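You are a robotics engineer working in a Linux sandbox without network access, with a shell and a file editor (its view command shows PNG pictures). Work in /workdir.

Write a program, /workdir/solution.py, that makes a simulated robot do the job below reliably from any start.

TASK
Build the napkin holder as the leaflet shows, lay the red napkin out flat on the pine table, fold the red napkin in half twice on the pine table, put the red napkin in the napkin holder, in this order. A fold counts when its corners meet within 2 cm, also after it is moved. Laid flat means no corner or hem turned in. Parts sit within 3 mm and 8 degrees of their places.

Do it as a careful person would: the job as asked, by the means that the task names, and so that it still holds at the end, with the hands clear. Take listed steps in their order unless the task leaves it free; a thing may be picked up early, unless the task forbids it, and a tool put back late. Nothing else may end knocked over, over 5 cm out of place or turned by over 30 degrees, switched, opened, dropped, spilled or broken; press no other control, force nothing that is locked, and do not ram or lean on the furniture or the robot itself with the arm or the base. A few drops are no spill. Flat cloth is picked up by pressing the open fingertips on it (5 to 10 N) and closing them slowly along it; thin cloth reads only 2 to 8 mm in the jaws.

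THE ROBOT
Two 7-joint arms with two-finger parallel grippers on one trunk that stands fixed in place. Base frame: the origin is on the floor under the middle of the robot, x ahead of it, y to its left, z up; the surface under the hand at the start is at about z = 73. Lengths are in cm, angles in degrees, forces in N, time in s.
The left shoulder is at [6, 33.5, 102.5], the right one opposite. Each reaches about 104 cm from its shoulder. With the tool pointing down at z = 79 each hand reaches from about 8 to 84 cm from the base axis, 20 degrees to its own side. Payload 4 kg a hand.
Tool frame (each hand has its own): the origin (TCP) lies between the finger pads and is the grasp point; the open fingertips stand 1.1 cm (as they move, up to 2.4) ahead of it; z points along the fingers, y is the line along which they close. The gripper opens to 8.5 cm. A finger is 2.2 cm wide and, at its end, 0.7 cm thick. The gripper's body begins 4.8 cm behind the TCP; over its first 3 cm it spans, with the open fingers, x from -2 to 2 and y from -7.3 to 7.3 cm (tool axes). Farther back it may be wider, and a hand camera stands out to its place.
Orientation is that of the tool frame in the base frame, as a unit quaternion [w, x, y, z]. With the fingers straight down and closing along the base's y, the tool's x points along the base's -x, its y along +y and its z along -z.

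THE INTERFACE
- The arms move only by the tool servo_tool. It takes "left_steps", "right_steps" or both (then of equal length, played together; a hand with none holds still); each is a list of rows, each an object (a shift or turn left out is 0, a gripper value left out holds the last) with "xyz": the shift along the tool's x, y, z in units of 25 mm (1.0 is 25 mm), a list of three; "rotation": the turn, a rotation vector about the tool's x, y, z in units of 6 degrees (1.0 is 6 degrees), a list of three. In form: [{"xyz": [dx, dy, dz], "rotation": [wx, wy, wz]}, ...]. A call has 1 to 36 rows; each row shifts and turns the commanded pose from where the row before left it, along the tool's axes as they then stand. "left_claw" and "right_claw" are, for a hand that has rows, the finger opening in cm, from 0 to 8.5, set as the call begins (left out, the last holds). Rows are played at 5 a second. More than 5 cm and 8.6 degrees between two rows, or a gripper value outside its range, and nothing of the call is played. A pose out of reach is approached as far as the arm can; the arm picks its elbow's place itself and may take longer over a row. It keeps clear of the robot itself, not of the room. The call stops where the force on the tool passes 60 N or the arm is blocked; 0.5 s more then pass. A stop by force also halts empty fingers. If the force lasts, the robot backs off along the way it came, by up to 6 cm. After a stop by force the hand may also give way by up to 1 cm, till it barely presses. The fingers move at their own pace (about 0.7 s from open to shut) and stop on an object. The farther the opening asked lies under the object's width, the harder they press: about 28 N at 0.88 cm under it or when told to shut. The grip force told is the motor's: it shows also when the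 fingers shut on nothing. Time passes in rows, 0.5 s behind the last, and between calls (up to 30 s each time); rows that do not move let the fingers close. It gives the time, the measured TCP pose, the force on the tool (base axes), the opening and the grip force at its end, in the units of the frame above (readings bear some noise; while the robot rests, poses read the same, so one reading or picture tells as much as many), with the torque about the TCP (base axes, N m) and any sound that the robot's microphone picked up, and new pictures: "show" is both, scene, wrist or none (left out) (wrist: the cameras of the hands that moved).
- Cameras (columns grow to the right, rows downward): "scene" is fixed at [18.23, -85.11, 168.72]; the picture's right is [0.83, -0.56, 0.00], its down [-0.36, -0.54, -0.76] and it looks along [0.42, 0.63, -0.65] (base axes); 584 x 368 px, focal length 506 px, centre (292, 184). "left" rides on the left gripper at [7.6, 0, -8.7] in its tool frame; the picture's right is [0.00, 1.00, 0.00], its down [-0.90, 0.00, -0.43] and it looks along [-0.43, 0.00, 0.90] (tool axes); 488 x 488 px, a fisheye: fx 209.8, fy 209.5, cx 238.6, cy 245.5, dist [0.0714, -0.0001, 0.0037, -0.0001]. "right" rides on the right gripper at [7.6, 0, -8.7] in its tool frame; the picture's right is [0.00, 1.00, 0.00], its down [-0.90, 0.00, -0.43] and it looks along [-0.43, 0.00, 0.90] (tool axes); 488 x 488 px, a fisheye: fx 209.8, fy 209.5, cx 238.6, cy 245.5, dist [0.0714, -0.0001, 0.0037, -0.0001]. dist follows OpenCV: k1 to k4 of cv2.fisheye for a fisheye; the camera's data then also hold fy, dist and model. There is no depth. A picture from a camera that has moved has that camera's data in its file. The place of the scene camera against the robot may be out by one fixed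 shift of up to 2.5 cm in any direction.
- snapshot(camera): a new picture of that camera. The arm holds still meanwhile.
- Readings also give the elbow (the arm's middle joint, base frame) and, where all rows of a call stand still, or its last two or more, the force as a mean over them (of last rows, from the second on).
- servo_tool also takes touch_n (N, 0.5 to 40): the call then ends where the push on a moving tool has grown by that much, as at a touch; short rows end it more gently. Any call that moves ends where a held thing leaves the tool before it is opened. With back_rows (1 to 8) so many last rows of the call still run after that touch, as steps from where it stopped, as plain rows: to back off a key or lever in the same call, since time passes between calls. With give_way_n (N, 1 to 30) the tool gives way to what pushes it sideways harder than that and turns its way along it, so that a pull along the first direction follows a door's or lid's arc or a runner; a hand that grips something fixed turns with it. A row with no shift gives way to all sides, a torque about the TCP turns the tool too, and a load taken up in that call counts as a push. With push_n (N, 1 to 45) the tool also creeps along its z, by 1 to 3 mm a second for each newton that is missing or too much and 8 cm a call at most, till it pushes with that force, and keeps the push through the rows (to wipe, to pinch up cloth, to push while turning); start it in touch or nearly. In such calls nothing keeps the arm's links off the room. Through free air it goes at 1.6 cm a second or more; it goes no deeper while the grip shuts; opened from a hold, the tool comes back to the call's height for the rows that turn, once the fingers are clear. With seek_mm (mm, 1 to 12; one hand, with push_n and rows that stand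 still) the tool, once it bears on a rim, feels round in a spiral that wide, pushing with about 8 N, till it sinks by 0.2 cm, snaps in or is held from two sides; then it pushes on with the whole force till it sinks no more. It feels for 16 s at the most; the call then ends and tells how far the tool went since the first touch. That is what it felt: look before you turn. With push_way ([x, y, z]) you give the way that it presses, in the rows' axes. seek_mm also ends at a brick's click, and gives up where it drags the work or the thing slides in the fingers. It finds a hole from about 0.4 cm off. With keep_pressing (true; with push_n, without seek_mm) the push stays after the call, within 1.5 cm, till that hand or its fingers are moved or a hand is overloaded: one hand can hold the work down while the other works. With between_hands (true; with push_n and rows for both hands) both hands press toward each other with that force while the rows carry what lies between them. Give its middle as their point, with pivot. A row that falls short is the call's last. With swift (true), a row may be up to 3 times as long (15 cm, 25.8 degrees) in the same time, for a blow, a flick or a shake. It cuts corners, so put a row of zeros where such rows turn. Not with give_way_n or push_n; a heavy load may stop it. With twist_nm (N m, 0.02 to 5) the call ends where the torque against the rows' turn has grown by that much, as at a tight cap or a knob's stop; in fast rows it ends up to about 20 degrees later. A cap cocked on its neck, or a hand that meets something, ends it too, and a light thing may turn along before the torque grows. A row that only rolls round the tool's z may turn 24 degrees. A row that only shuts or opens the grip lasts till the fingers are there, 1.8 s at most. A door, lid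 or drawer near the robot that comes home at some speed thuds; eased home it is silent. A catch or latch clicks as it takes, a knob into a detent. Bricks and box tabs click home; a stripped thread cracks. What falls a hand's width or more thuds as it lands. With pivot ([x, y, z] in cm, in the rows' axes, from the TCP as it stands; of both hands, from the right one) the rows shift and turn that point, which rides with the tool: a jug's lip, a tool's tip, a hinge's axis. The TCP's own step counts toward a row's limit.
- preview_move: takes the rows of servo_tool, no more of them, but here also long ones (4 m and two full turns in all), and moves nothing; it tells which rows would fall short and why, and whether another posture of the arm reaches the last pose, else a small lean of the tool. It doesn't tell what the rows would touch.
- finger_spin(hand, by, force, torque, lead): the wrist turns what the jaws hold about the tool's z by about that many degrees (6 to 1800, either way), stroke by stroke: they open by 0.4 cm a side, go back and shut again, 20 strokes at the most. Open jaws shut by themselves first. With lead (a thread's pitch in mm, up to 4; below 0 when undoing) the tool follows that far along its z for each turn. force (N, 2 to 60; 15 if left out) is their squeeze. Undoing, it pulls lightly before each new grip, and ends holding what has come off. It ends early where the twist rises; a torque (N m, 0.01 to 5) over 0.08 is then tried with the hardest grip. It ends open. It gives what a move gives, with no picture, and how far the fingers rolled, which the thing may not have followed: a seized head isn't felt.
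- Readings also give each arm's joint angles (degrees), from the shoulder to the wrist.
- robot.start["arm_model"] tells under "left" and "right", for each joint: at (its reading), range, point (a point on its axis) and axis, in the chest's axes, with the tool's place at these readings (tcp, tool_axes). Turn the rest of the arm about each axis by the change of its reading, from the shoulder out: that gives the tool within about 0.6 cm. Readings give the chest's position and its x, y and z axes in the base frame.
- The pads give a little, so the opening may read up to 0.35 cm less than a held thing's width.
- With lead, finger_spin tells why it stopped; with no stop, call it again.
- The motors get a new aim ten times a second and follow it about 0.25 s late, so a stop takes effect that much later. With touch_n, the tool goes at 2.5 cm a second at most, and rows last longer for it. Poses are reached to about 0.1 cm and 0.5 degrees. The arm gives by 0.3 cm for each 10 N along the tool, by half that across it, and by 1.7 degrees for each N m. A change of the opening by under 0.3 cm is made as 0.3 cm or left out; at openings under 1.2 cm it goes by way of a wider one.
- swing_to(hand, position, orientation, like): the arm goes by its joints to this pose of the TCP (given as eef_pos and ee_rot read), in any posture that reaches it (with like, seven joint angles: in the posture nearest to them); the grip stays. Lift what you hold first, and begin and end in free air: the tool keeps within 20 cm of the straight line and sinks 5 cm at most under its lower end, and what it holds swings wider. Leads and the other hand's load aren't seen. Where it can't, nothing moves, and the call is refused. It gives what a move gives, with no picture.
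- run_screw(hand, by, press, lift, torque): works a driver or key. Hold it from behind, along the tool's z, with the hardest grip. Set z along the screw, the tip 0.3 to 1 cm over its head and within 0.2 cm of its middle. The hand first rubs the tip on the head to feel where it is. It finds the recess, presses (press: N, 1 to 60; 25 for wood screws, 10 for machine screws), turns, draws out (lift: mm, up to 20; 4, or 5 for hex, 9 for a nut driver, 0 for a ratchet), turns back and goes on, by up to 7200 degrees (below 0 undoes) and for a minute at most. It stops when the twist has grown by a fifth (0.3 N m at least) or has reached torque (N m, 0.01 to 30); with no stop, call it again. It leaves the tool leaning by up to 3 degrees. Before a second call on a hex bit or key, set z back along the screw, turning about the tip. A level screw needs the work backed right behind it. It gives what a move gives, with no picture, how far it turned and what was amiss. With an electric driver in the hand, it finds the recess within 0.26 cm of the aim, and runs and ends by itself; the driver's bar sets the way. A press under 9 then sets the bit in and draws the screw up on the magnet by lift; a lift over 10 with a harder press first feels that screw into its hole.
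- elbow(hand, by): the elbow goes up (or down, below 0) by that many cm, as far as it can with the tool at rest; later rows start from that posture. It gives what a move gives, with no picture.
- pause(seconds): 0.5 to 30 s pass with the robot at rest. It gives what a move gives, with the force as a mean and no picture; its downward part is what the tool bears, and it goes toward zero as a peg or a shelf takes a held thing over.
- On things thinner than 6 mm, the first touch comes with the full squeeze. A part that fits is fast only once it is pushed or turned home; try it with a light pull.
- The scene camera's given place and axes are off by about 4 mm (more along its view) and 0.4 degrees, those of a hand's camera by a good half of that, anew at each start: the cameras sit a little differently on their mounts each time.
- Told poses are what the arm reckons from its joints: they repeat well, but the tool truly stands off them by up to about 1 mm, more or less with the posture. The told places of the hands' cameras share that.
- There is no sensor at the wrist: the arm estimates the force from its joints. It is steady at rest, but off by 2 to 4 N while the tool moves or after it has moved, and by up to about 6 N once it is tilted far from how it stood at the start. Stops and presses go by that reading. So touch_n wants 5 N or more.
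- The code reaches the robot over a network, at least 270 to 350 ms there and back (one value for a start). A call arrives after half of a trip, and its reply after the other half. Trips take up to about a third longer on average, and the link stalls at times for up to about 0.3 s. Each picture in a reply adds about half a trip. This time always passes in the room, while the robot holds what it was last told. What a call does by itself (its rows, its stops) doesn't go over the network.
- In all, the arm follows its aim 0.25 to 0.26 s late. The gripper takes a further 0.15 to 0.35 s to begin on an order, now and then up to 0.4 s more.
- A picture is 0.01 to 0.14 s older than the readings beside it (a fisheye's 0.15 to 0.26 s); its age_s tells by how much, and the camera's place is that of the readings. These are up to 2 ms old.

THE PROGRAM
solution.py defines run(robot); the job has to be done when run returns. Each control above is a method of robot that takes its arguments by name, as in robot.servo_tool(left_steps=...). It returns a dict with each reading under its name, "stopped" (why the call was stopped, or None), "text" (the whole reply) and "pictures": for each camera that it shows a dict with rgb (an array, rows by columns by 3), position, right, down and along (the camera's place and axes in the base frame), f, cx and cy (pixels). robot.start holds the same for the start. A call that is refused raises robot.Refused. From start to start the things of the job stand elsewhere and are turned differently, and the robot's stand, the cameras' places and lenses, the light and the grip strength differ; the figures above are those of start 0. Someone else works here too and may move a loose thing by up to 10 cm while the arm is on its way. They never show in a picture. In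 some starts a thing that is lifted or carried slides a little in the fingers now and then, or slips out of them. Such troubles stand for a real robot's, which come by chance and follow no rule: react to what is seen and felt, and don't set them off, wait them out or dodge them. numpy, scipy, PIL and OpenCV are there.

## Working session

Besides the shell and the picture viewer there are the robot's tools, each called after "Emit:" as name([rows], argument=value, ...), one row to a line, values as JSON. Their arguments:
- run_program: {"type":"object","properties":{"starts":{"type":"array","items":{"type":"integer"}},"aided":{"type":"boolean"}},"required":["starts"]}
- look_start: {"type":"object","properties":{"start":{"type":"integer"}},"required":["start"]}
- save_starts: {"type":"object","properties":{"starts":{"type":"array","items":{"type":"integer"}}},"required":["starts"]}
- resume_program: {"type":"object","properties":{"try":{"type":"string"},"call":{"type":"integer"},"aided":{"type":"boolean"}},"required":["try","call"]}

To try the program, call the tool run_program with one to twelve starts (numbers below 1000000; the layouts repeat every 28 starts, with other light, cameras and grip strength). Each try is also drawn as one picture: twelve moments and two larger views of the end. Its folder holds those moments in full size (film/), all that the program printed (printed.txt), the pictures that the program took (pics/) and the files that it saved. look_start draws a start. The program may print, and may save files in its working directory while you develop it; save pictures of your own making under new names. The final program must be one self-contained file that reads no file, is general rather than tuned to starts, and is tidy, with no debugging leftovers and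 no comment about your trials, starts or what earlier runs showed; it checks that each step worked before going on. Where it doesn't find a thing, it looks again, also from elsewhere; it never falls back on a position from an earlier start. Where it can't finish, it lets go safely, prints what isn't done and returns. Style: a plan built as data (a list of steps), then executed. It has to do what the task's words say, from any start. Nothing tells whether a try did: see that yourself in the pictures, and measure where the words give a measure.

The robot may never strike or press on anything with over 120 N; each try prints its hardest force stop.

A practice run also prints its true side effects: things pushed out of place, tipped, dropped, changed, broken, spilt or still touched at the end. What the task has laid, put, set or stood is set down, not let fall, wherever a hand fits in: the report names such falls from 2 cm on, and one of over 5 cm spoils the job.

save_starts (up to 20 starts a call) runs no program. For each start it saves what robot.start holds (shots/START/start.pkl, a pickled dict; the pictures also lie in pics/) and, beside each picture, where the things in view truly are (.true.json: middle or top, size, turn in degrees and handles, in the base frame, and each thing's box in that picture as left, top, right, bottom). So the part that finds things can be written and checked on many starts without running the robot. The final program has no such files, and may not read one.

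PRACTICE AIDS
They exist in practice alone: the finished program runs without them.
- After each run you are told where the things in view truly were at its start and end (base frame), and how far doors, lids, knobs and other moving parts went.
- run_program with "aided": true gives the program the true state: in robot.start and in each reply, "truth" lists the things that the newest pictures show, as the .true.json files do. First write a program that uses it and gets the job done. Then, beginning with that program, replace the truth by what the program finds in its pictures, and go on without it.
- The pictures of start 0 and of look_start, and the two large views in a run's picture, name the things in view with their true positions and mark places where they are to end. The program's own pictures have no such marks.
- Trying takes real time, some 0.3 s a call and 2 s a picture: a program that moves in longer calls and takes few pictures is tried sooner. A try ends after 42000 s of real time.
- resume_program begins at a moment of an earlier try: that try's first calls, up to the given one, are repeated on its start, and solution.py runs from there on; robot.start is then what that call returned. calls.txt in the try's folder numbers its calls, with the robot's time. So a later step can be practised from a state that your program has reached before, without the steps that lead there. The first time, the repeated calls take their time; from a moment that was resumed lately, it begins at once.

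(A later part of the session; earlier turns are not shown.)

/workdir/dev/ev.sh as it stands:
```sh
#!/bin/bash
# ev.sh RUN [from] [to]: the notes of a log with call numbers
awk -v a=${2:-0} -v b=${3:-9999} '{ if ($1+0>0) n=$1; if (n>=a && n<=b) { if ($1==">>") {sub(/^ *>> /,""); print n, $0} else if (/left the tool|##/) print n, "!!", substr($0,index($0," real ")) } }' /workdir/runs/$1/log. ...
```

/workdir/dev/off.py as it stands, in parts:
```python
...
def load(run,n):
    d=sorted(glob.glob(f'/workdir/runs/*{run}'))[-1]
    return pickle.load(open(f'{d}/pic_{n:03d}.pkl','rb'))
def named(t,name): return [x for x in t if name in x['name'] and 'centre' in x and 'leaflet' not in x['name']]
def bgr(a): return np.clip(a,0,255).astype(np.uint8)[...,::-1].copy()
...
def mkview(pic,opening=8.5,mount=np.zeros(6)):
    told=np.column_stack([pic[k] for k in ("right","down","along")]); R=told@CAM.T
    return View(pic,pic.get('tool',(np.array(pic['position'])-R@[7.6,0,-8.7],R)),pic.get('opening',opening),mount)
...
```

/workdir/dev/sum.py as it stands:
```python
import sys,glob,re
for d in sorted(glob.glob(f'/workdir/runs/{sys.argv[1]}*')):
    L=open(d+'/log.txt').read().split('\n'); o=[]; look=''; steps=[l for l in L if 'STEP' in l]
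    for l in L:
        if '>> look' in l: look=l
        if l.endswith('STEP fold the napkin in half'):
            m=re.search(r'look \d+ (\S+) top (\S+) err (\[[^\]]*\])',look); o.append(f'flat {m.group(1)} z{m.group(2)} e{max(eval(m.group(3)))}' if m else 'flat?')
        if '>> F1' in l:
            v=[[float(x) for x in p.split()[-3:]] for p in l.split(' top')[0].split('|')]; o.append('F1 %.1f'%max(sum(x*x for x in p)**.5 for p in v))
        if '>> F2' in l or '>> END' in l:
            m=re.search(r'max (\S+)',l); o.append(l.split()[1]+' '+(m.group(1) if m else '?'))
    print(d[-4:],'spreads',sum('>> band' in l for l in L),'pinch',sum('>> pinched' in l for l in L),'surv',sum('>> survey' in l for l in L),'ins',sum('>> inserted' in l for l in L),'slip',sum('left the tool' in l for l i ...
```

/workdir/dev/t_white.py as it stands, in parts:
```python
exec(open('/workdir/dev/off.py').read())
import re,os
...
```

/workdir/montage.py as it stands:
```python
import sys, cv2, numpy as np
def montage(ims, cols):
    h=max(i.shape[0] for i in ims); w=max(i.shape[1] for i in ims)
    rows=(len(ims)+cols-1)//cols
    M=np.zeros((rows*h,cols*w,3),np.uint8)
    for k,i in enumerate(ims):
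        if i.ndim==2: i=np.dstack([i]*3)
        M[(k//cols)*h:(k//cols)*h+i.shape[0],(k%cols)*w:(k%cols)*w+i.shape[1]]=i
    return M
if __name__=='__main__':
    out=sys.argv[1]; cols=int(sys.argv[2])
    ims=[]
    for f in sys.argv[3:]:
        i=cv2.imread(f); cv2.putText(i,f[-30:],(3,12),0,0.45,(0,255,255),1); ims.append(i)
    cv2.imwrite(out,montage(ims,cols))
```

Emit:
run_program(starts=[1112,1113,1115,1116,1117,1118,1119,1120,1121,1122,1123,1124], aided=true)

```text
start 1112: the program ran to its end; ended at 1161 s after 438 calls; force stops 0; side effects: none; picture: runs/072_start1112/film.png
truly, at the start (base frame, cm): napkin holder middle [70.7, -9.8, 75.0], turned -85.0 degrees; long picket fence middle [86.6, -38.8, 76.3], turned 105.0 degrees; long picket fence middle [67.6, -37.8, 76.3], turned -160.0 degrees; long picket fence middle [76.3, -38.6, 76.3], turned 77.0 degrees; turned green tree middle [71.8, -29.2, 77.4], turned 150.0 degrees; turned green tree middle [70.4, -46.4, 76.2], turned 39.0 degrees; turned green tree middle [58.2, -28.2, 77.4], turned -66.0 degrees; turned green tree middle [55.6, -37.8, 76.2], turned 157.0 degrees; red napkin middle [76.3, 32.7, 74.6], its own corners [[79.4, 35.7, 73.1], [82.3, 28.3, 73.9], [74.1, 24.1, 73.1], [70.3, 44.3, 73.1]], 32% lying open; pine table top [69.5, -31.3, 73.0], turned -85.0 degrees; napkin holder top [70.7, -9.8, 75.8], turned -85.0 degrees; brown project board middle [71.5, -18.1, 73.6], turned -85.0 degrees
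truly, at the end (base frame, cm): napkin holder middle [67.7, -10.4, 75.0], turned -86.0 degrees; long picket fence middle [66.9, 0.8, 77.1], turned -176.0 degrees; long picket fence middle [65.9, -12.5, 77.9], turned -107.0 degrees; long picket fence middle [78.9, -9.6, 77.1], turned 94.0 degrees; turned green tree middle [71.8, -29.2, 77.4], turned 150.0 degrees; turned green tree middle [70.4, -46.4, 76.2], turned 39.0 degrees; turned green tree middle [58.2, -28.2, 77.4], turned -66.0 degrees; turned green tree middle [55.6, -37.8, 76.2], turned 157.0 degrees; red napkin middle [76.3, 32.7, 74.6], its own corners [[79.4, 35.7, 73.1], [82.3, 28.3, 73.9], [74.1, 24.1, 73.1], [70.3, 44.3, 73.1]], 32% lying open; pine table top [69.5, -31.3, 73.0], turned -85.0 degrees; napkin holder top [67.7, -10.4, 75.8], turned -86.0 degrees; brown project board middle [71.5, -18.0, 73.6], turned -85.0 degrees; carton leaflet middle [65.6, 75.1, 86.3], turned -85.0 degrees; napkin holder leaflet middle [97.8, -15.7, 86.3], turned -85.0 degrees
CAP time 437
SEATED 2 0-1 -2.2 7.6 -0.8 | 3-2

start 1113: the program ran to its end; ended at 757 s after 355 calls; force stops 0; side effects: none; picture: runs/072_start1113/film.png
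truly, at the start (base frame, cm): napkin holder middle [67.3, -12.4, 75.0], turned -93.0 degrees; long picket fence middle [78.5, -35.9, 76.3], turned -93.0 degrees; long picket fence middle [60.0, -38.8, 76.3], turned 99.0 degrees; long picket fence middle [68.1, -30.6, 76.3], turned 14.0 degrees; turned green tree middle [60.4, -47.9, 76.2], turned 126.0 degrees; turned green tree middle [73.2, -45.1, 76.2], turned -41.0 degrees; turned green tree middle [51.5, -29.5, 77.4], turned 177.0 degrees; turned green tree middle [45.4, -33.8, 76.2], turned -62.0 degrees; red napkin middle [72.4, 22.1, 74.4], its own corners [[74.2, 25.8, 73.1], [81.4, 22.2, 73.1], [74.0, 11.1, 73.1], [60.3, 29.7, 73.1]], 39% lying open; pine table top [63.0, -33.5, 73.0], turned -93.0 degrees; napkin holder top [67.3, -12.4, 75.8], turned -93.0 degrees; brown project board middle [66.8, -20.7, 73.6], turned -93.0 degrees
truly, at the end (base frame, cm): napkin holder middle [67.4, -12.7, 75.0], turned -93.0 degrees; long picket fence middle [66.8, -23.9, 77.1], turned 177.0 degrees; long picket fence middle [68.0, -1.5, 77.1], turned 177.0 degrees; long picket fence middle [78.6, -13.4, 77.1], turned 87.0 degrees; turned green tree middle [56.8, -0.9, 78.2], turned -153.0 degrees; turned green tree middle [55.6, -23.3, 78.2], turned -22.0 degrees; turned green tree middle [79.2, -2.2, 78.2], turned -143.0 degrees; turned green tree middle [77.9, -24.5, 78.2], turned -52.0 degrees; red napkin middle [67.4, -11.8, 76.1], its own corners [[61.0, -3.8, 76.6], [60.7, -4.4, 76.6], [61.0, -3.7, 76.4], [60.9, -4.5, 76.8]], 25% lying open; pine table top [63.0, -33.5, 73.0], turned -93.0 degrees; napkin holder top [67.4, -12.7, 75.8], turned -93.0 degrees; brown project board middle [66.8, -20.7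, 73.6], turned -93.0 degrees; carton leaflet middle [74.4, 72.4, 86.3], turned -93.0 degrees
All steps are done.
SEATED 7 max 0.9 at -6.8 8.0 : 0.

start 1115: the program ran to its end; ended at 998 s after 470 calls; force stops 0; side effects: none; picture: runs/072_start1115/film.png
truly, at the start (base frame, cm): napkin holder middle [65.8, -10.0, 75.0], turned -91.0 degrees; long picket fence middle [78.0, -32.9, 76.3], turned -91.0 degrees; long picket fence middle [59.6, -39.5, 76.3], turned 88.0 degrees; long picket fence middle [64.8, -29.0, 76.3], turned -45.0 degrees; turned green tree middle [71.7, -48.1, 74.3], turned 176.0 degrees; turned green tree middle [65.8, -36.5, 77.4], turned 177.0 degrees; turned green tree middle [49.2, -21.0, 76.2], turned -165.0 degrees; turned green tree middle [44.3, -27.8, 76.2], turned -78.0 degrees; red napkin middle [77.7, 34.3, 74.4], its own corners [[80.5, 36.0, 73.1], [84.8, 29.6, 73.1], [78.6, 23.9, 73.1], [69.4, 45.2, 73.1]], 34% lying open; pine table top [62.6, -28.8, 73.0], turned -91.0 degrees; napkin holder top [65.8, -10.0, 75.8], turned -91.0 degrees; brown project board middle [65.7, -18.3, 73.6], turned -91.0 degrees
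truly, at the end (base frame, cm): napkin holder middle [65.8, -10.4, 75.0], turned -90.0 degrees; long picket fence middle [65.7, -21.5, 77.1], turned 180.0 degrees; long picket fence middle [65.9, 0.8, 77.1], turned 180.0 degrees; long picket fence middle [77.0, -10.4, 77.1], turned 89.0 degrees; turned green tree middle [54.7, 0.9, 78.2], turned -50.0 degrees; turned green tree middle [77.1, 0.7, 78.2], turned -143.0 degrees; turned green tree middle [76.9, -21.7, 78.2], turned -169.0 degrees; turned green tree middle [54.5, -21.5, 78.2], turned -68.0 degrees; red napkin middle [65.8, -9.0, 76.1], its own corners [[58.8, -1.8, 77.6], [58.6, -2.6, 76.5], [58.9, -2.0, 76.6], [58.6, -2.7, 77.4]], 25% lying open; pine table top [62.6, -28.8, 73.0], turned -91.0 degrees; napkin holder top [65.8, -10.4, 75.8], turned -90.0 degrees; brown project board middle [65.7, -18.3, 73.6], turned -91.0 degrees
set a tree in the front right hole: no loose tree is to be seen
All steps are done.
SEATED 7 max 1.4 at -7.2 7.6 : 0.

start 1116: the program ran to its end; ended at 795 s after 383 calls; force stops 0; side effects: none; picture: runs/072_start1116/film.png
truly, at the start (base frame, cm): napkin holder middle [68.2, -4.5, 75.0], turned -96.0 degrees; long picket fence middle [61.2, -39.1, 75.1], turned 159.0 degrees; long picket fence middle [76.2, -24.8, 76.3], turned -1.0 degrees; long picket fence middle [67.9, -27.4, 76.3], turned -96.0 degrees; turned green tree middle [64.2, -20.9, 77.4], turned 129.0 degrees; turned green tree middle [77.3, -33.5, 77.4], turned 65.0 degrees; turned green tree middle [45.5, -24.4, 76.2], turned 62.0 degrees; turned green tree middle [55.4, -22.5, 77.4], turned 26.0 degrees; red napkin middle [78.1, 29.7, 74.6], its own corners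 [[81.8, 33.1, 73.1], [86.1, 25.6, 75.0], [77.6, 20.3, 73.0], [69.1, 39.3, 73.1]], 32% lying open; pine table top [62.9, -25.3, 73.0], turned -96.0 degrees; napkin holder top [68.2, -4.5, 75.8], turned -96.0 degrees; brown project board middle [67.3, -12.7, 73.6], turned -96.0 degrees
truly, at the end (base frame, cm): napkin holder middle [67.9, -5.0, 75.0], turned -97.0 degrees; long picket fence middle [79.1, -6.4, 77.1], turned -97.0 degrees; long picket fence middle [69.4, 6.1, 77.1], turned -7.0 degrees; long picket fence middle [66.5, -16.1, 77.1], turned 173.0 degrees; turned green tree middle [58.3, 7.6, 78.2], turned 94.0 degrees; turned green tree middle [77.6, -17.5, 78.2], turned 66.0 degrees; turned green tree middle [55.4, -14.7, 78.2], turned 71.0 degrees; turned green tree middle [80.5, 4.7, 78.2], turned 34.0 degrees; red napkin middle [67.9, -3.5, 76.1], its own corners [[61.7, 4.6, 76.2], [61.5, 4.5, 76.1], [61.8, 4.8, 76.1], [61.9, 3.9, 76.4]], 25% lying open; pine table top [62.9, -25.3, 73.0], turned -96.0 degrees; napkin holder top [67.9, -5.0, 75.8], turned -97.0 degrees; brown project board middle [67.3, -12.7, 73.6], turned -96.0 degrees; green t-shirt middle [71.7, -63.3, 76.3], its own corners (two of the hem, then the upper outer ends) [[65.1, -63.3, 73.1], [70.0, -63.3, 73.1], [74.0, -73.6, 73.1], [67.1, -55.5, 73.1]], the middle of its top edge [79.4, -65.5, 73.2], 19% lying open
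All steps are done.
SEATED 7 max 1.0 at -7.4 8.2 : -0

start 1117: the program ran to its end; ended at 803 s after 381 calls; force stops 0; side effects: none; picture: runs/072_start1117/film.png
truly, at the start (base frame, cm): napkin holder middle [63.3, -0.6, 75.0], turned -87.0 degrees; long picket fence middle [73.6, -23.9, 76.3], turned 28.0 degrees; long picket fence middle [60.3, -22.9, 76.3], turned 100.0 degrees; long picket fence middle [66.5, -23.2, 76.3], turned -87.0 degrees; turned green tree middle [70.1, -38.4, 74.3], turned -170.0 degrees; turned green tree middle [61.2, -36.3, 76.2], turned 165.0 degrees; turned green tree middle [54.5, -19.2, 77.4], turned -30.0 degrees; turned green tree middle [45.9, -25.3, 76.2], turned 12.0 degrees; red napkin middle [67.9, 32.5, 74.5], its own corners [[70.3, 36.4, 73.1], [75.3, 29.3, 73.4], [72.6, 20.1, 73.1], [56.8, 39.3, 73.1]], 34% lying open; pine table top [61.2, -22.0, 73.0], turned -87.0 degrees; napkin holder top [63.3, -0.6, 75.8], turned -87.0 degrees; brown project board middle [63.7, -8.8, 73.6], turned -87.0 degrees
truly, at the end (base frame, cm): napkin holder middle [63.3, -1.2, 75.0], turned -88.0 degrees; long picket fence middle [74.5, -0.7, 77.1], turned 92.0 degrees; long picket fence middle [62.8, 10.0, 77.1], turned 2.0 degrees; long picket fence middle [63.7, -12.4, 77.1], turned -178.0 degrees; turned green tree middle [52.6, -12.8, 78.2], turned -46.0 degrees; turned green tree middle [51.6, 9.6, 78.2], turned -83.0 degrees; turned green tree middle [74.9, -11.9, 78.2], turned -28.0 degrees; turned green tree middle [74.0, 10.5, 78.2], turned 41.0 degrees; red napkin middle [63.6, -0.1, 76.1], its own corners [[56.4, 6.8, 76.0], [55.6, 6.6, 75.9], [55.9, 6.9, 75.9], [56.3, 5.9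, 76.8]], 26% lying open; pine table top [61.2, -22.0, 73.0], turned -87.0 degrees; napkin holder top [63.3, -1.2, 75.8], turned -88.0 degrees; brown project board middle [63.7, -8.8, 73.6], turned -87.0 degrees; green t-shirt middle [75.7, -58.2, 76.3], its own corners (two of the hem, then the upper outer ends) [[69.2, -59.2, 73.1], [74.0, -58.5, 73.1], [79.5, -68.0, 73.1], [69.9, -51.2, 73.1]], the middle of its top edge [83.6, -59.2, 73.2], 19% lying open
All steps are done.
SEATED 7 max 1.4 at -6.9 7.5 : 0.

start 1118: the program ran to its end; ended at 821 s after 384 calls; force stops 0; side effects: none; picture: runs/072_start1118/film.png
truly, at the start (base frame, cm): napkin holder middle [65.0, -3.8, 75.0], turned -90.0 degrees; long picket fence middle [70.1, -39.1, 75.7], turned -67.0 degrees; long picket fence middle [72.2, -26.6, 76.3], turned -90.0 degrees; long picket fence middle [67.0, -26.6, 76.3], turned -90.0 degrees; turned green tree middle [61.9, -41.6, 74.3], turned 1.0 degrees; turned green tree middle [58.5, -29.8, 77.4], turned 117.0 degrees; turned green tree middle [52.7, -24.8, 77.4], turned -2.0 degrees; turned green tree middle [44.1, -28.3, 76.2], turned 159.0 degrees; red napkin middle [69.8, 32.1, 74.9], its own corners [[73.8, 34.3, 73.1], [74.3, 23.9, 76.5], [67.7, 21.4, 73.1], [61.7, 42.5, 73.2]], 35% lying open; pine table top [61.8, -25.0, 73.0], turned -90.0 degrees; napkin holder top [65.0, -3.8, 75.8], turned -90.0 degrees; brown project board middle [65.0, -12.1, 73.6], turned -90.0 degrees
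truly, at the end (base frame, cm): napkin holder middle [64.8, -4.5, 75.0], turned -91.0 degrees; long picket fence middle [76.0, -4.6, 77.1], turned 89.0 degrees; long picket fence middle [64.7, -15.6, 77.1], turned 179.0 degrees; long picket fence middle [64.9, 6.8, 77.1], turned 179.0 degrees; turned green tree middle [53.5, -15.5, 78.2], turned 93.0 degrees; turned green tree middle [53.7, 6.9, 78.2], turned 160.0 degrees; turned green tree middle [76.1, 6.6, 78.2], turned 19.0 degrees; turned green tree middle [75.9, -15.8, 78.2], turned 162.0 degrees; red napkin middle [64.4, -2.9, 76.0], its own corners [[56.6, 4.0, 76.8], [56.6, 2.9, 76.8], [56.8, 4.0, 75.9], [56.5, 3.5, 75.9]], 25% lying open; pine table top [61.8, -25.0, 73.0], turned -90.0 degrees; napkin holder top [64.8, -4.5, 75.8], turned -91.0 degrees; brown project board middle [65.0, -12.0, 73.6], turned -90.0 degrees; green t-shirt middle [74.5, -62.0, 76.3], its own corners (two of the hem, then the upper outer ends) [[67.9, -62.6, 73.1], [72.8, -62.1, 73.1], [77.8, -71.9, 73.1], [69.1, -54.7, 73.1]], the middle of its top edge [82.3, -63.3, 73.2], 19% lying open
All steps are done.
SEATED 7 max 1.4 at -8.4 7.4 : -0

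start 1119: the program ran to its end; ended at 769 s after 375 calls; force stops 0; side effects: none; picture: runs/072_start1119/film.png
truly, at the start (base frame, cm): napkin holder middle [67.0, -9.9, 75.0], turned -92.0 degrees; long picket fence middle [75.7, -27.8, 76.3], turned -12.0 degrees; long picket fence middle [65.8, -33.9, 76.3], turned -178.0 degrees; long picket fence middle [76.1, -43.5, 75.8], turned -39.0 degrees; turned green tree middle [61.0, -39.6, 77.4], turned -33.0 degrees; turned green tree middle [67.1, -44.0, 76.2], turned 18.0 degrees; turned green tree middle [49.7, -27.4, 76.2], turned 81.0 degrees; turned green tree middle [49.7, -35.4, 76.2], turned 8.0 degrees; red napkin middle [72.0, 29.5, 74.4], its own corners [[76.4, 33.6, 73.1], [79.7, 25.1, 73.4], [70.3, 23.3, 73.1], [62.7, 39.7, 73.2]], 36% lying open; pine table top [63.2, -31.1, 73.0], turned -92.0 degrees; napkin holder top [67.0, -9.9, 75.8], turned -92.0 degrees; brown project board middle [66.7, -18.2, 73.6], turned -92.0 degrees
truly, at the end (base frame, cm): napkin holder middle [67.0, -10.5, 75.0], turned -91.0 degrees; long picket fence middle [78.3, -10.8, 77.1], turned 89.0 degrees; long picket fence middle [67.3, 0.7, 77.1], turned 179.0 degrees; long picket fence middle [66.8, -21.7, 77.1], turned -1.0 degrees; turned green tree middle [78.5, 0.4, 78.2], turned -7.0 degrees; turned green tree middle [56.1, 1.0, 78.2], turned 134.0 degrees; turned green tree middle [55.6, -21.4, 78.2], turned 95.0 degrees; turned green tree middle [78.0, -21.9, 78.2], turned 25.0 degrees; red napkin middle [66.5, -9.4, 76.2], its own corners [[59.3, -2.0, 76.5], [60.0, -2.2, 76.4], [59.5, -1.9, 75.9], [59.9, -2.2, 77.0]], 25% lying open; pine table top [63.2, -31.1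, 73.0], turned -92.0 degrees; napkin holder top [67.0, -10.5, 75.8], turned -91.0 degrees; brown project board middle [66.7, -18.2, 73.6], turned -92.0 degrees
All steps are done.
SEATED 7 max 1.2 at -7.6 7.6 : -0

start 1120: the program ran to its end; ended at 760 s after 364 calls; force stops 0; side effects: none; picture: runs/072_start1120/film.png
truly, at the start (base frame, cm): napkin holder middle [71.3, -5.6, 75.0], turned -99.0 degrees; long picket fence middle [77.6, -35.0, 76.3], turned 72.0 degrees; long picket fence middle [74.9, -29.2, 76.3], turned -99.0 degrees; long picket fence middle [69.8, -28.4, 76.3], turned -99.0 degrees; turned green tree middle [62.5, -31.9, 77.4], turned 30.0 degrees; turned green tree middle [66.7, -40.5, 76.2], turned 153.0 degrees; turned green tree middle [52.2, -18.6, 76.2], turned 127.0 degrees; turned green tree middle [56.4, -25.2, 77.4], turned 179.0 degrees; red napkin middle [89.1, 25.2, 74.4], its own corners [[91.4, 28.7, 73.1], [98.2, 23.6, 74.1], [93.4, 14.5, 73.3], [77.2, 32.9, 73.2]], 34% lying open; pine table top [64.9, -26.4, 73.0], turned -100.0 degrees; napkin holder top [71.3, -5.6, 75.8], turned -99.0 degrees; brown project board middle [70.0, -13.8, 73.6], turned -99.0 degrees
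truly, at the end (base frame, cm): napkin holder middle [70.7, -5.9, 75.0], turned -99.0 degrees; long picket fence middle [81.8, -7.8, 77.1], turned 81.0 degrees; long picket fence middle [72.6, 5.2, 77.1], turned 171.0 degrees; long picket fence middle [68.9, -16.9, 77.1], turned 171.0 degrees; turned green tree middle [83.6, 3.3, 78.2], turned 64.0 degrees; turned green tree middle [61.5, 7.0, 78.2], turned 134.0 degrees; turned green tree middle [57.9, -15.1, 78.2], turned 128.0 degrees; turned green tree middle [79.9, -18.8, 78.2], turned 175.0 degrees; red napkin middle [71.1, -4.8, 76.0], its own corners [[65.0, 3.3, 76.4], [64.5, 2.8, 75.9], [64.8, 3.1, 75.9], [64.7, 2.9, 76.6]], 26% lying open; pine table top [64.9, -26.4, 73.0], turned -100.0 degrees; napkin holder top [70.7, -5.9, 75.8], turned -99.0 degrees; brown project board middle [70.0, -13.8, 73.6], turned -99.0 degrees; green t-shirt middle [71.0, -64.9, 76.3], its own corners (two of the hem, then the upper outer ends) [[64.5, -64.4, 73.1], [69.3, -64.8, 73.1], [72.6, -75.3, 73.1], [67.0, -56.8, 73.1]], the middle of its top edge [78.5, -67.6, 73.2], 19% lying open
All steps are done.
SEATED 7 max 0.9 at -7.8 7.5 : 0.

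start 1121: the program ran to its end; ended at 747 s after 371 calls; force stops 0; side effects: none; picture: runs/072_start1121/film.png
truly, at the start (base frame, cm): napkin holder middle [67.8, -4.9, 75.0], turned -97.0 degrees; long picket fence middle [77.2, -29.2, 76.3], turned -97.0 degrees; long picket fence middle [69.1, -28.1, 76.3], turned 11.0 degrees; long picket fence middle [62.1, -33.0, 76.3], turned 179.0 degrees; turned green tree middle [57.8, -27.0, 77.4], turned 123.0 degrees; turned green tree middle [58.1, -39.7, 76.2], turned 85.0 degrees; turned green tree middle [45.6, -19.1, 76.2], turned 147.0 degrees; turned green tree middle [50.3, -27.2, 77.4], turned 69.0 degrees; red napkin middle [79.5, 31.6, 74.8], its own corners [[83.2, 34.3, 73.1], [85.4, 26.6, 73.3], [78.5, 23.2, 73.1], [72.9, 42.2, 73.2]], 28% lying open; pine table top [61.9, -25.7, 73.0], turned -97.0 degrees; napkin holder top [67.8, -4.9, 75.8], turned -97.0 degrees; brown project board middle [66.7, -13.2, 73.6], turned -97.0 degrees; napkin holder leaflet middle [93.4, -16.7, 86.3], turned -97.0 degrees
truly, at the end (base frame, cm): napkin holder middle [67.9, -5.5, 75.0], turned -98.0 degrees; long picket fence middle [66.4, -16.5, 77.1], turned 172.0 degrees; long picket fence middle [79.0, -7.0, 77.1], turned 82.0 degrees; long picket fence middle [69.5, 5.6, 77.1], turned 172.0 degrees; turned green tree middle [80.6, 4.0, 78.2], turned 146.0 degrees; turned green tree middle [58.4, 7.2, 78.2], turned 122.0 degrees; turned green tree middle [55.3, -15.0, 78.2], turned 150.0 degrees; turned green tree middle [77.4, -18.2, 78.2], turned 74.0 degrees; red napkin middle [67.9, -4.0, 76.1], its own corners [[61.7, 4.1, 76.3], [61.5, 3.6, 76.2], [61.7, 3.9, 76.1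], [61.8, 3.4, 77.1]], 25% lying open; pine table top [61.9, -25.7, 73.0], turned -97.0 degrees; napkin holder top [67.9, -5.5, 75.8], turned -98.0 degrees; brown project board middle [66.7, -13.2, 73.6], turned -97.0 degrees; green t-shirt middle [69.8, -63.9, 76.3], its own corners (two of the hem, then the upper outer ends) [[63.3, -63.7, 73.1], [68.1, -63.8, 73.1], [71.9, -74.2, 73.1], [65.4, -56.0, 73.1]], the middle of its top edge [77.5, -66.2, 73.2], 19% lying open
All steps are done.
SEATED 7 max 1.1 at -7.1 7.8 : -0

start 1122: the program ran to its end; ended at 783 s after 372 calls; force stops 0; side effects: none; picture: runs/072_start1122/film.png
truly, at the start (base frame, cm): napkin holder middle [66.6, -3.2, 75.0], turned -95.0 degrees; long picket fence middle [68.8, -38.4, 75.1], turned 155.0 degrees; long picket fence middle [72.0, -26.5, 76.3], turned -95.0 degrees; long picket fence middle [62.9, -23.1, 76.3], turned -149.0 degrees; turned green tree middle [76.7, -29.4, 77.4], turned 173.0 degrees; turned green tree middle [58.9, -40.7, 74.3], turned -136.0 degrees; turned green tree middle [54.4, -19.4, 77.4], turned -122.0 degrees; turned green tree middle [54.9, -27.3, 77.4], turned 177.0 degrees; red napkin middle [85.5, 27.2, 74.5], its own corners [[88.8, 30.2, 73.1], [92.7, 23.7, 73.5], [87.0, 14.4, 73.2], [76.0, 36.8, 73.1]], 35% lying open; pine table top [62.4, -24.5, 73.0], turned -95.0 degrees; napkin holder top [66.6, -3.2, 75.8], turned -95.0 degrees; green t-shirt middle [72.1, -62.3, 76.3], its own corners (two of the hem, then the upper outer ends) [[65.5, -62.4, 73.1], [70.4, -62.3, 73.1], [74.6, -72.5, 73.1], [67.3, -54.6, 73.1]], the middle of its top edge [79.8, -64.3, 73.2], 19% lying open; brown project board middle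 [65.9, -11.4, 73.6], turned -95.0 degrees; folded green t-shirt middle [67.5, -90.6, 76.1], turned -94.0 degrees; folded green t-shirt middle [68.5, -90.3, 74.0], turned -96.0 degrees
truly, at the end (base frame, cm): napkin holder middle [66.6, -3.6, 75.0], turned -96.0 degrees; long picket fence middle [77.7, -4.6, 77.1], turned -95.0 degrees; long picket fence middle [65.5, -14.7, 77.1], turned 174.0 degrees; long picket fence middle [67.7, 7.6, 77.1], turned 174.0 degrees; turned green tree middle [78.8, 6.5, 78.2], turned -165.0 degrees; turned green tree middle [54.4, -13.7, 78.2], turned -145.0 degrees; turned green tree middle [56.5, 8.6, 78.2], turned -153.0 degrees; turned green tree middle [76.7, -15.8, 78.2], turned -174.0 degrees; red napkin middle [66.7, -2.5, 76.0], its own corners [[60.0, 5.1, 76.0], [59.6, 4.9, 75.9], [60.1, 5.0, 76.0], [60.0, 4.6, 76.7]], 25% lying open; pine table top [62.4, -24.5, 73.0], turned -95.0 degrees; napkin holder top [66.6, -3.6, 75.8], turned -96.0 degrees; brown project board middle [65.9, -11.4, 73.6], turned -95.0 degrees; green t-shirt middle [72.1, -62.3, 76.3], its own corners (two of the hem, then the upper outer ends) [[65.5, -62.4, 73.1], [70.4, -62.3, 73.1], [74.6, -72.5, 73.1], [67.3, -54.6, 73.1]], the middle of its top edge [79.8, -64.3, 73.2], 19% lying open
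All steps are done.
SEATED 7 max 0.9 at -7.4 7.5 : 0.

start 1123: the program ran to its end; ended at 839 s after 405 calls; force stops 0; side effects: none; picture: runs/072_start1123/film.png
truly, at the start (base frame, cm): napkin holder middle [69.4, -4.7, 75.0], turned -98.0 degrees; long picket fence middle [78.8, -29.0, 76.3], turned -98.0 degrees; long picket fence middle [63.1, -23.9, 76.3], turned 77.0 degrees; long picket fence middle [70.6, -28.5, 76.3], turned -131.0 degrees; turned green tree middle [68.4, -38.9, 76.2], turned 139.0 degrees; turned green tree middle [61.0, -41.4, 74.3], turned -166.0 degrees; turned green tree middle [46.5, -25.2, 76.2], turned 42.0 degrees; turned green tree middle [51.6, -11.6, 76.2], turned 23.0 degrees; red napkin middle [79.8, 27.4, 74.6], its own corners [[85.2, 32.0, 73.1], [86.3, 22.6, 73.2], [80.0, 18.2, 73.1], [71.8, 37.9, 73.1]], 33% lying open; pine table top [63.5, -25.4, 73.0], turned -98.0 degrees; napkin holder top [69.4, -4.7, 75.8], turned -98.0 degrees; brown project board middle [68.3, -12.9, 73.6], turned -98.0 degrees
truly, at the end (base frame, cm): napkin holder middle [69.5, -5.2, 75.0], turned -98.0 degrees; long picket fence middle [71.1, 5.9, 77.1], turned 172.0 degrees; long picket fence middle [67.9, -16.3, 77.1], turned -8.0 degrees; long picket fence middle [80.6, -6.8, 77.1], turned -98.0 degrees; turned green tree middle [79.0, -17.9, 78.2], turned -122.0 degrees; turned green tree middle [60.0, 7.4, 78.2], turned -109.0 degrees; turned green tree middle [56.8, -14.8, 78.2], turned 49.0 degrees; turned green tree middle [82.1, 4.3, 78.2], turned 56.0 degrees; red napkin middle [69.8, -3.9, 76.1], its own corners [[63.3, 3.9, 76.4], [63.1, 3.6, 76.1], [63.4, 3.9, 76.1], [63.3, 3.5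, 76.4]], 26% lying open; pine table top [63.5, -25.4, 73.0], turned -98.0 degrees; napkin holder top [69.5, -5.2, 75.8], turned -98.0 degrees; brown project board middle [68.3, -12.9, 73.6], turned -98.0 degrees; green t-shirt middle [71.4, -63.7, 76.3], its own corners (two of the hem, then the upper outer ends) [[64.8, -63.4, 73.1], [69.7, -63.6, 73.1], [73.4, -74.0, 73.1], [67.0, -55.7, 73.1]], the middle of its top edge [79.0, -66.0, 73.2], 19% lying open
All steps are done.
SEATED 7 max 0.5 at -7.2 7.5 : 0.

start 1124: the program ran to its end; ended at 766 s after 357 calls; force stops 0; side effects: none; picture: runs/072_start1124/film.png
truly, at the start (base frame, cm): napkin holder middle [65.2, -2.2, 75.0], turned -92.0 degrees; long picket fence middle [77.8, -27.8, 76.3], turned -80.0 degrees; long picket fence middle [71.8, -25.2, 76.3], turned -92.0 degrees; long picket fence middle [67.7, -22.2, 76.3], turned -93.0 degrees; turned green tree middle [68.7, -34.4, 76.2], turned 47.0 degrees; turned green tree middle [57.8, -21.2, 77.4], turned -11.0 degrees; turned green tree middle [50.5, -22.7, 77.4], turned 43.0 degrees; turned green tree middle [52.9, -28.6, 77.4], turned -92.0 degrees; red napkin middle [71.5, 34.7, 74.6], its own corners [[75.7, 36.5, 73.1], [77.1, 28.7, 76.3], [69.4, 20.7, 73.4], [62.2, 46.0, 73.1]], 38% lying open; pine table top [61.4, -23.4, 73.0], turned -92.0 degrees; napkin holder top [65.2, -2.2, 75.8], turned -92.0 degrees; brown project board middle [64.9, -10.5, 73.6], turned -92.0 degrees
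truly, at the end (base frame, cm): napkin holder middle [65.1, -2.9, 75.0], turned -92.0 degrees; long picket fence middle [64.7, -14.0, 77.1], turned -2.0 degrees; long picket fence middle [65.5, 8.4, 77.1], turned 178.0 degrees; long picket fence middle [76.4, -3.3, 77.1], turned -92.0 degrees; turned green tree middle [53.5, -13.6, 78.2], turned 74.0 degrees; turned green tree middle [76.7, 7.9, 78.2], turned 0.0 degrees; turned green tree middle [54.4, 8.8, 78.2], turned 71.0 degrees; turned green tree middle [75.9, -14.5, 78.2], turned -51.0 degrees; red napkin middle [65.1, -2.0, 76.1], its own corners [[57.8, 5.7, 75.9], [58.1, 5.1, 76.0], [58.2, 5.3, 75.9], [58.1, 5.1, 76.5]], 26% lying open; pine table top [61.4, -23.4, 73.0], turned -92.0 degrees; napkin holder top [65.1, -2.9, 75.8], turned -92.0 degrees; brown project board middle [65.0, -10.5, 73.6], turned -92.0 degrees; green t-shirt middle [73.1, -60.6, 76.3], its own corners (two of the hem, then the upper outer ends) [[66.6, -61.1, 73.1], [71.4, -60.8, 73.1], [76.2, -70.7, 73.1], [67.9, -53.2, 73.1]], the middle of its top edge [80.9, -62.2, 73.2], 19% lying open
All steps are done.
SEATED 7 max 0.9 at -7.4 7.2 : -0
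```

```bash
cd /workdir; python dev/sum.py 072; W=400 bash dev/ev.sh 072_start1112 60 260 | sed -e 's/\[[-0-9., ]*\] y0 t0\/0 m0.[789][0-9] //g' -e 's/ F \[.*//' | cut -c1-150 | head -70
```

```text
1112 spreads 0 pinch 0 surv 31 ins 7 slip 1 arm 0 steps 5 |
1113 spreads 1 pinch 2 surv 1 ins 7 slip 0 arm 0 steps 14 | flat 0.99 z73.6 e0.5 F1 0.9 F2 0.9 END 0.9
1115 spreads 2 pinch 3 surv 9 ins 7 slip 0 arm 0 steps 15 | flat 0.99 z74.1 e0.9 F1 1.4 F2 1.6 END 1.4
1116 spreads 1 pinch 2 surv 4 ins 7 slip 0 arm 0 steps 14 | flat 0.99 z73.7 e0.6 F1 1.1 F2 0.8 END 1.0
1117 spreads 1 pinch 2 surv 1 ins 7 slip 0 arm 0 steps 14 | flat 1.0 z74.4 e1.4 F1 1.4 F2 1.2 END 1.4
1118 spreads 1 pinch 3 surv 1 ins 7 slip 0 arm 0 steps 14 | flat 1.0 z73.6 e0.7 F1 0.9 F2 1.1 END 1.4
1119 spreads 1 pinch 2 surv 4 ins 7 slip 0 arm 0 steps 14 | flat 0.99 z74.0 e0.9 F1 1.1 F2 1.3 END 1.2
1120 spreads 1 pinch 2 surv 1 ins 8 slip 0 arm 0 steps 14 | flat 1.0 z73.6 e0.4 F1 0.3 F2 1.0 END 0.9
1121 spreads 1 pinch 2 surv 2 ins 7 slip 1 arm 0 steps 14 | flat 0.99 z73.8 e0.8 F1 0.9 F2 1.2 END 1.1
1122 spreads 1 pinch 2 surv 1 ins 7 slip 0 arm 0 steps 14 | flat 1.0 z73.6 e0.6 F1 0.8 F2 0.7 END 0.9
1123 spreads 1 pinch 2 surv 4 ins 8 slip 1 arm 0 steps 14 | flat 1.0 z73.7 e0.6 F1 0.6 F2 0.6 END 0.5
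1124 spreads 1 pinch 2 surv 1 ins 7 slip 0 arm 0 steps 14 | flat 0.99 z74.2 e1.1 F1 1.2 F2 1.2 END 0.9
62 close [0.2, 0.1, 0.0] y0 t0/0 m0.76
69 level rise -0.03
71 holder [ 0.08 -0.06  0.05] 0.88
74 inserted drawn 2.6 [0.25 0.15 0.81] None
78 level rise 0.01
80 holder [ 0.68  0.14 -0.13] 0.36
84 find holder 0.86 [ 0.19 -0.03 -0.2   0.01  0.15  0.04] [70.24 -9.76]
87 level rise -0.01
89 holder [ 0.07 -0.07 -0.34] 0.82
92 inserted drawn 2.4 [ 0.27 -0.13  0.78] None
96 level rise 0.01
98 holder [0.53 0.08 0.18] 0.37
102 find holder 0.94 [ 0.19 -0.03 -0.2   0.01  0.15  0.04] [70.08 -9.85]
107 back lean 20 3.1 0 0 0 -10
111 close [0.1, 0.0, -0.0] y0 t0/0 m0.73
118 level rise -0.02
120 holder [ 0.05 -0.08 -0.  ] 0.85
123 inserted drawn 2.6 [0.25 0.11 0.8 ] None
127 level rise -0.03
129 holder [ 0.33  0.32 -0.47] 0.37
133 find holder 0.94 [ 0.19 -0.03 -0.2   0.01  0.15  0.04] [69.52 -9.94]
136 level rise 0.01
138 holder [ 0.03 -0.04 -0.01] 0.84
141 inserted drawn 1.8 [ 0.33 -0.05  0.8 ] None
145 level rise -0.02
147 holder [ 0.08  0.22 -0.03] 0.35
151 find holder 0.94 [ 0.19 -0.03 -0.2   0.01  0.15  0.04] [69.53 -9.91]
156 back lean 20 3.1 0 0 0 -9
160 close [0.1, -0.0, -0.0] y0 t0/0 m0.72
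167 level rise -0.02
169 holder [ 0.04 -0.07 -0.04] 0.92
172 inserted drawn 2.0 [ 0.09  0.05 -0.01] None
178 inspect 0.88
178 stands back [0.37 0.13 0.  ] 0.52 7 0.55
178 STEP set a fence in the left slot
178 left lean 20 3.1 180 11 0 0
182 close [0.1, 0.1, 0.0] y0 t0/0 m0.75
189 level rise -0.18
191 holder [-0.11 -0.   -0.  ] 0.99
194 inserted drawn 0.0 [ 0.1   0.02 -0.01] None
200 inspect 0.95
200 stands left [-0.09  0.12  0.  ] 0.7 3 0.73
200 STEP set a fence in the right slot
200 right lean 0 3.1 0 0 0 0
204 close [0.7, 0.4, -1.4] y4 t170/0 m0.43
210 survey [-4.9, -6.5, -1.5] y24 t97/0 m0.61
216 survey [-8.2, -3.7, -1.1] y2 t51/0 m0.54
222 survey [-8.4, -8.7, 2.1] y64 t108/0 m0.66
226 close [-6.5, -6.7, -1.5] y54 t97/0 m0.62
232 close [-7.0, -6.1, -1.5] y46 t97/0 m0.48
238 survey [0.0, 0.1, -0.0] y0 t0/0 m0.78
244 survey [-9.9, -6.5, -1.6] y21 t0/0 m0.60
250 survey [-9.4, 5.7, -1.5] y26 t97/0 m0.68
254 close [-8.1, 6.7, -1.5] y34 t97/0 m0.43
260 survey [0.1, 0.1, 0.0] y0 t0/0 m0.81
```

```bash
cd /workdir && W=200 bash dev/ev.sh 072_start1115 | sed -n '/front right/,/complete/p' | sed -e 's/ F \[.*//' | cut -c1-170 | head -60
```

```text
189 STEP set a tree in the front right hole
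195 survey
201 survey
207 survey
213 survey
214 STEP set a tree in the front right hole
220 survey [0.1, 0.3, 0.0] y0 t0/0 m0.51
226 survey
232 survey
238 survey
238 front right lean 0 5.6 15 0 15 0
242 close [0.1, 0.1, 0.0] y0 t0/0 m0.75
253 holder [-0.07 -0.12 -0.1 ] 0.8
256 inserted drawn 0.0 [ 0.03 -0.08  0.02] None
262 inspect 0.94
262 stands front right [0.08 0.02 0.  ] 0.8 2 0.81
262 STEP see that the holder is complete
270 stands front right [ 0.02 -0.14  0.  ] 0.51 2 0.53
274 inspect 0.86
274 stands back [0.15 0.08 0.  ] 0.65 5 0.68
278 inspect 0.97
278 stands front right [0.05 0.01 0.  ] 0.86 2 0.87
279 STEP lay the napkin out flat
283 look 283 0.34 top 78.1 err [29.9, 24.2, 4.0, 4.0] box [16.6 18.6 21.5 18.8] [3.3 2.4 2.7 1. ] short 13.0
285 look 285 0.34 top 78.1 err [29.9, 24.2, 4.0, 4.0] box [16.7 17.5 21.3 19. ] [3.3 1.8 2.4 1. ] short 12.7
287 lies 608 0.91
293 look 293 0.67 top 77.2 err [18.6, 6.0, 1.1, 1.1] box [29.7 27.3 17.1 32.5] [4.5 2.5 0.5 2. ] short 11.9
295 look 295 0.67 top 77.2 err [18.6, 6.0, 1.1, 1.1] box [29.7 27.2 17.4 32.4] [4.8 2.3 0.4 1.9] short 12.0
298 lies 508 0.97
304 pinched [0.29, 0.75]
306 STOP [-16.  37.  33.   0.] stopped in row 4 (left hand): the force on the tool changed by as much
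309 band 1.0 1.0 24.3
315 look 315 0.81 top 74.6 err [10.4, 4.5, 1.0, 2.9] box [28.7 28.8 30.6 22.1] [0.7 0.9 0.4 1.1] short 7.8
318 lies 317 1.0
328 look 328 0.99 top 73.7 err [0.2, 2.3, 0.5, 0.2] box [30.7 30.9 30.3 30.4] [0.8 0.4 0.2 0.6] short 1.5
331 lies 497 0.98
337 pinched [0.23, 0.2]
341 band 1.0 1.0 29.7
347 look 347 0.81 top 74.1 err [0.4, 0.4, 8.8, 9.1] box [24.7 30.2 24.8 30.4] [0.4 0.4 0.6 0.3] short 4.6
350 lies 332 1.0
360 look 360 0.99 top 74.1 err [0.4, 0.9, 0.2, 0.2] box [30.7 30.  31.  30.9] [0.6 0.3 0.3 0.3] short 1.0
360 STEP fold the napkin in half
363 lies 551 0.98
369 pinched [0.2, 0.2]
372 tent 7 [[10.8, 10.7], [11.0, 10.9]]
381 look 381 0.51 top 74.2 err [0.2, 0.2, 30.6, 31.1] box [30.8 15.2 31.1 15.3] [0.3 0.4 0.5 0.3] short 8.4
381 F1 381 0-3 0.1 0.4 0.0 | 1-2 0.6 1.3 0.0 top 74.2 w [8.53, 3.48]
381 STEP fold the napkin in half again
383 jut -0.8 [1.6 9.4]
385 lies 710 0.99
391 look 391 0.5 top 74.2 err [31.1, 30.7, 0.0, 0.9] box [15.2 29.6 15.4 30.5] [0.3 0.6 0.5 0.3] short 8.3
391 jut 0.1 [-0.1 -0.1]
394 lies 365 0.96
400 clamped 400 0-3 -0.1 0.3 0.1 | 1-2 0.6 1.1 0.0 top 75.4 w [0.2, 3.48]
403 held 403 max 2.4 at -18.3 31.9 : 0.1 -0.5 2.2 | 0.2 0.6 0.1 | -0.3 -0.1 0.1 | -0.1 -0.0 1.8 top 75.8 w [0.23, 3.48]
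409 look 409 0.26 top 74.9 err [15.0, 14.9, 34.4, 34.8] box [15.2 14.9 15.6 15.2] [0.4 0.3 0.2 0.3] short 11.7
409 F2 409 max 1.6 at -18.2 31.2 : 0.1 -0.7 1.0 | 0.2 0.6 0.1 | -0.4 0.1 0.1 | 0.0 0.0 0.8 top 74.9 w [8.53, 3.48]
409 STEP put the napkin in the holder
409 jut 135.1 [-0.7 15.3]
411 lies 509 0.97
```

```bash
cd /workdir && cat > /tmp/t.py <<'EOF'
exec(open('/workdir/dev/off.py').read())
ims=[]
for r,ns,k in (('072_start1112',(202,204,206,208),'white'),('072_start1115',(191,193,197,199),'green')):
    a=[];b=[]
    for n in ns:
        d=load(r,n); v=mkview(d[0]['right'])
        im=bgr(v.rgb); cv2.putText(im,str(n),(5,20),0,0.7,(0,255,255),2); a.append(im[:380]); b.append(bgr(np.dstack([getattr(v,k)*255]*3))[:380])
        if n in (204,208,193): print(n,[(x['centre'],x['yaw'],x['tilt']) for x in named(d[1],'fence' if k=='white' else 'tree')],named(d[1],'napkin holder')[0]['centre'])
    ims+=a+b
cv2.imwrite('v/a.png',cv2.resize(montage(ims,4),None,fx=0.8,fy=0.8))
EOF
python /tmp/t.py; W=400 bash dev/ev.sh 072_start1112 0 62 | sed -e 's/ F \[.*//' | cut -c1-250 | grep -v STEP
```

```text
204 [([66.9, 0.8, 77.1], -176.0, 0), ([65.9, -12.5, 77.9], -107.0, 0), ([78.9, -9.6, 77.1], 94.0, 0)] [67.7, -10.4, 75.0]
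208 [([66.9, 0.8, 77.1], -176.0, 0), ([65.9, -12.5, 77.9], -107.0, 0), ([78.9, -9.6, 77.1], 94.0, 0)] [67.7, -10.4, 75.0]
193 [([54.8, 1.1, 78.2], -50.0, 0), ([77.2, 0.8, 78.2], -144.0, 0), ([76.9, -21.6, 78.2], -170.0, 0), ([44.3, -27.8, 76.2], -78.0, 0)] [65.8, -10.2, 75.0]
8 find holder 0.91 [-0.07  0.02  0.16  0.21 -0.02  0.03] [70.76 -9.79]
15 find holder 0.97 [ 0.19 -0.03 -0.2   0.01  0.15  0.04] [70.78 -9.75]
23 survey [0.1, 0.1, 0.0] y0 t0/0 m0.88 [0.0, 0.1, 0.0] y0 t0/0 m0.85 [0.2, 0.0, 0.0] y0 t0/0 m0.83 [0.1, 0.1, 0.0] y0 t0/0 m0.80 [0.1, 0.1, 0.0] y-0 t0/0 m0.84 [0.2, 0.1, 0.0] y0 t0/0 m0.77 [0.3, 0.0, 0.0] y0 t0/0 m0.65
23 back lean 20 3.1 0 0 0 -11
27 close [0.0, 0.0, 0.0] y0 t0/0 m0.91
34 level rise -0.01
36 holder [ 0.07 -0.03 -0.03] 0.93
39 inserted drawn 3.4 [0.35 0.13 0.77] None
43 level rise -0.03
45 holder [ 0.29  0.39 -0.29] 0.34
49 find holder 0.74 [ 0.19 -0.03 -0.2   0.01  0.15  0.04] [70.44 -9.83]
50 !!  real 281 stopped in row 12 (right hand): the held thing left the tool; the commanded pose is now th | r [72.43, -10.33, 87.37] w 0.0 g 25.3
58 survey [0.1, 0.1, 0.0] y0 t0/0 m0.91 [0.1, 0.1, 0.0] y0 t0/0 m0.87 [0.0, 0.1, 0.0] y0 t0/0 m0.86 [0.3, -0.0, 0.0] y1 t0/0 m0.82 [0.2, -0.1, 0.0] y1 t0/0 m0.75 [0.1, 0.2, -0.0] y1 t0/0 m0.61
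58 back lean 30 3.1 0 0 0 -10
62 close [0.2, 0.1, 0.0] y0 t0/0 m0.76
```

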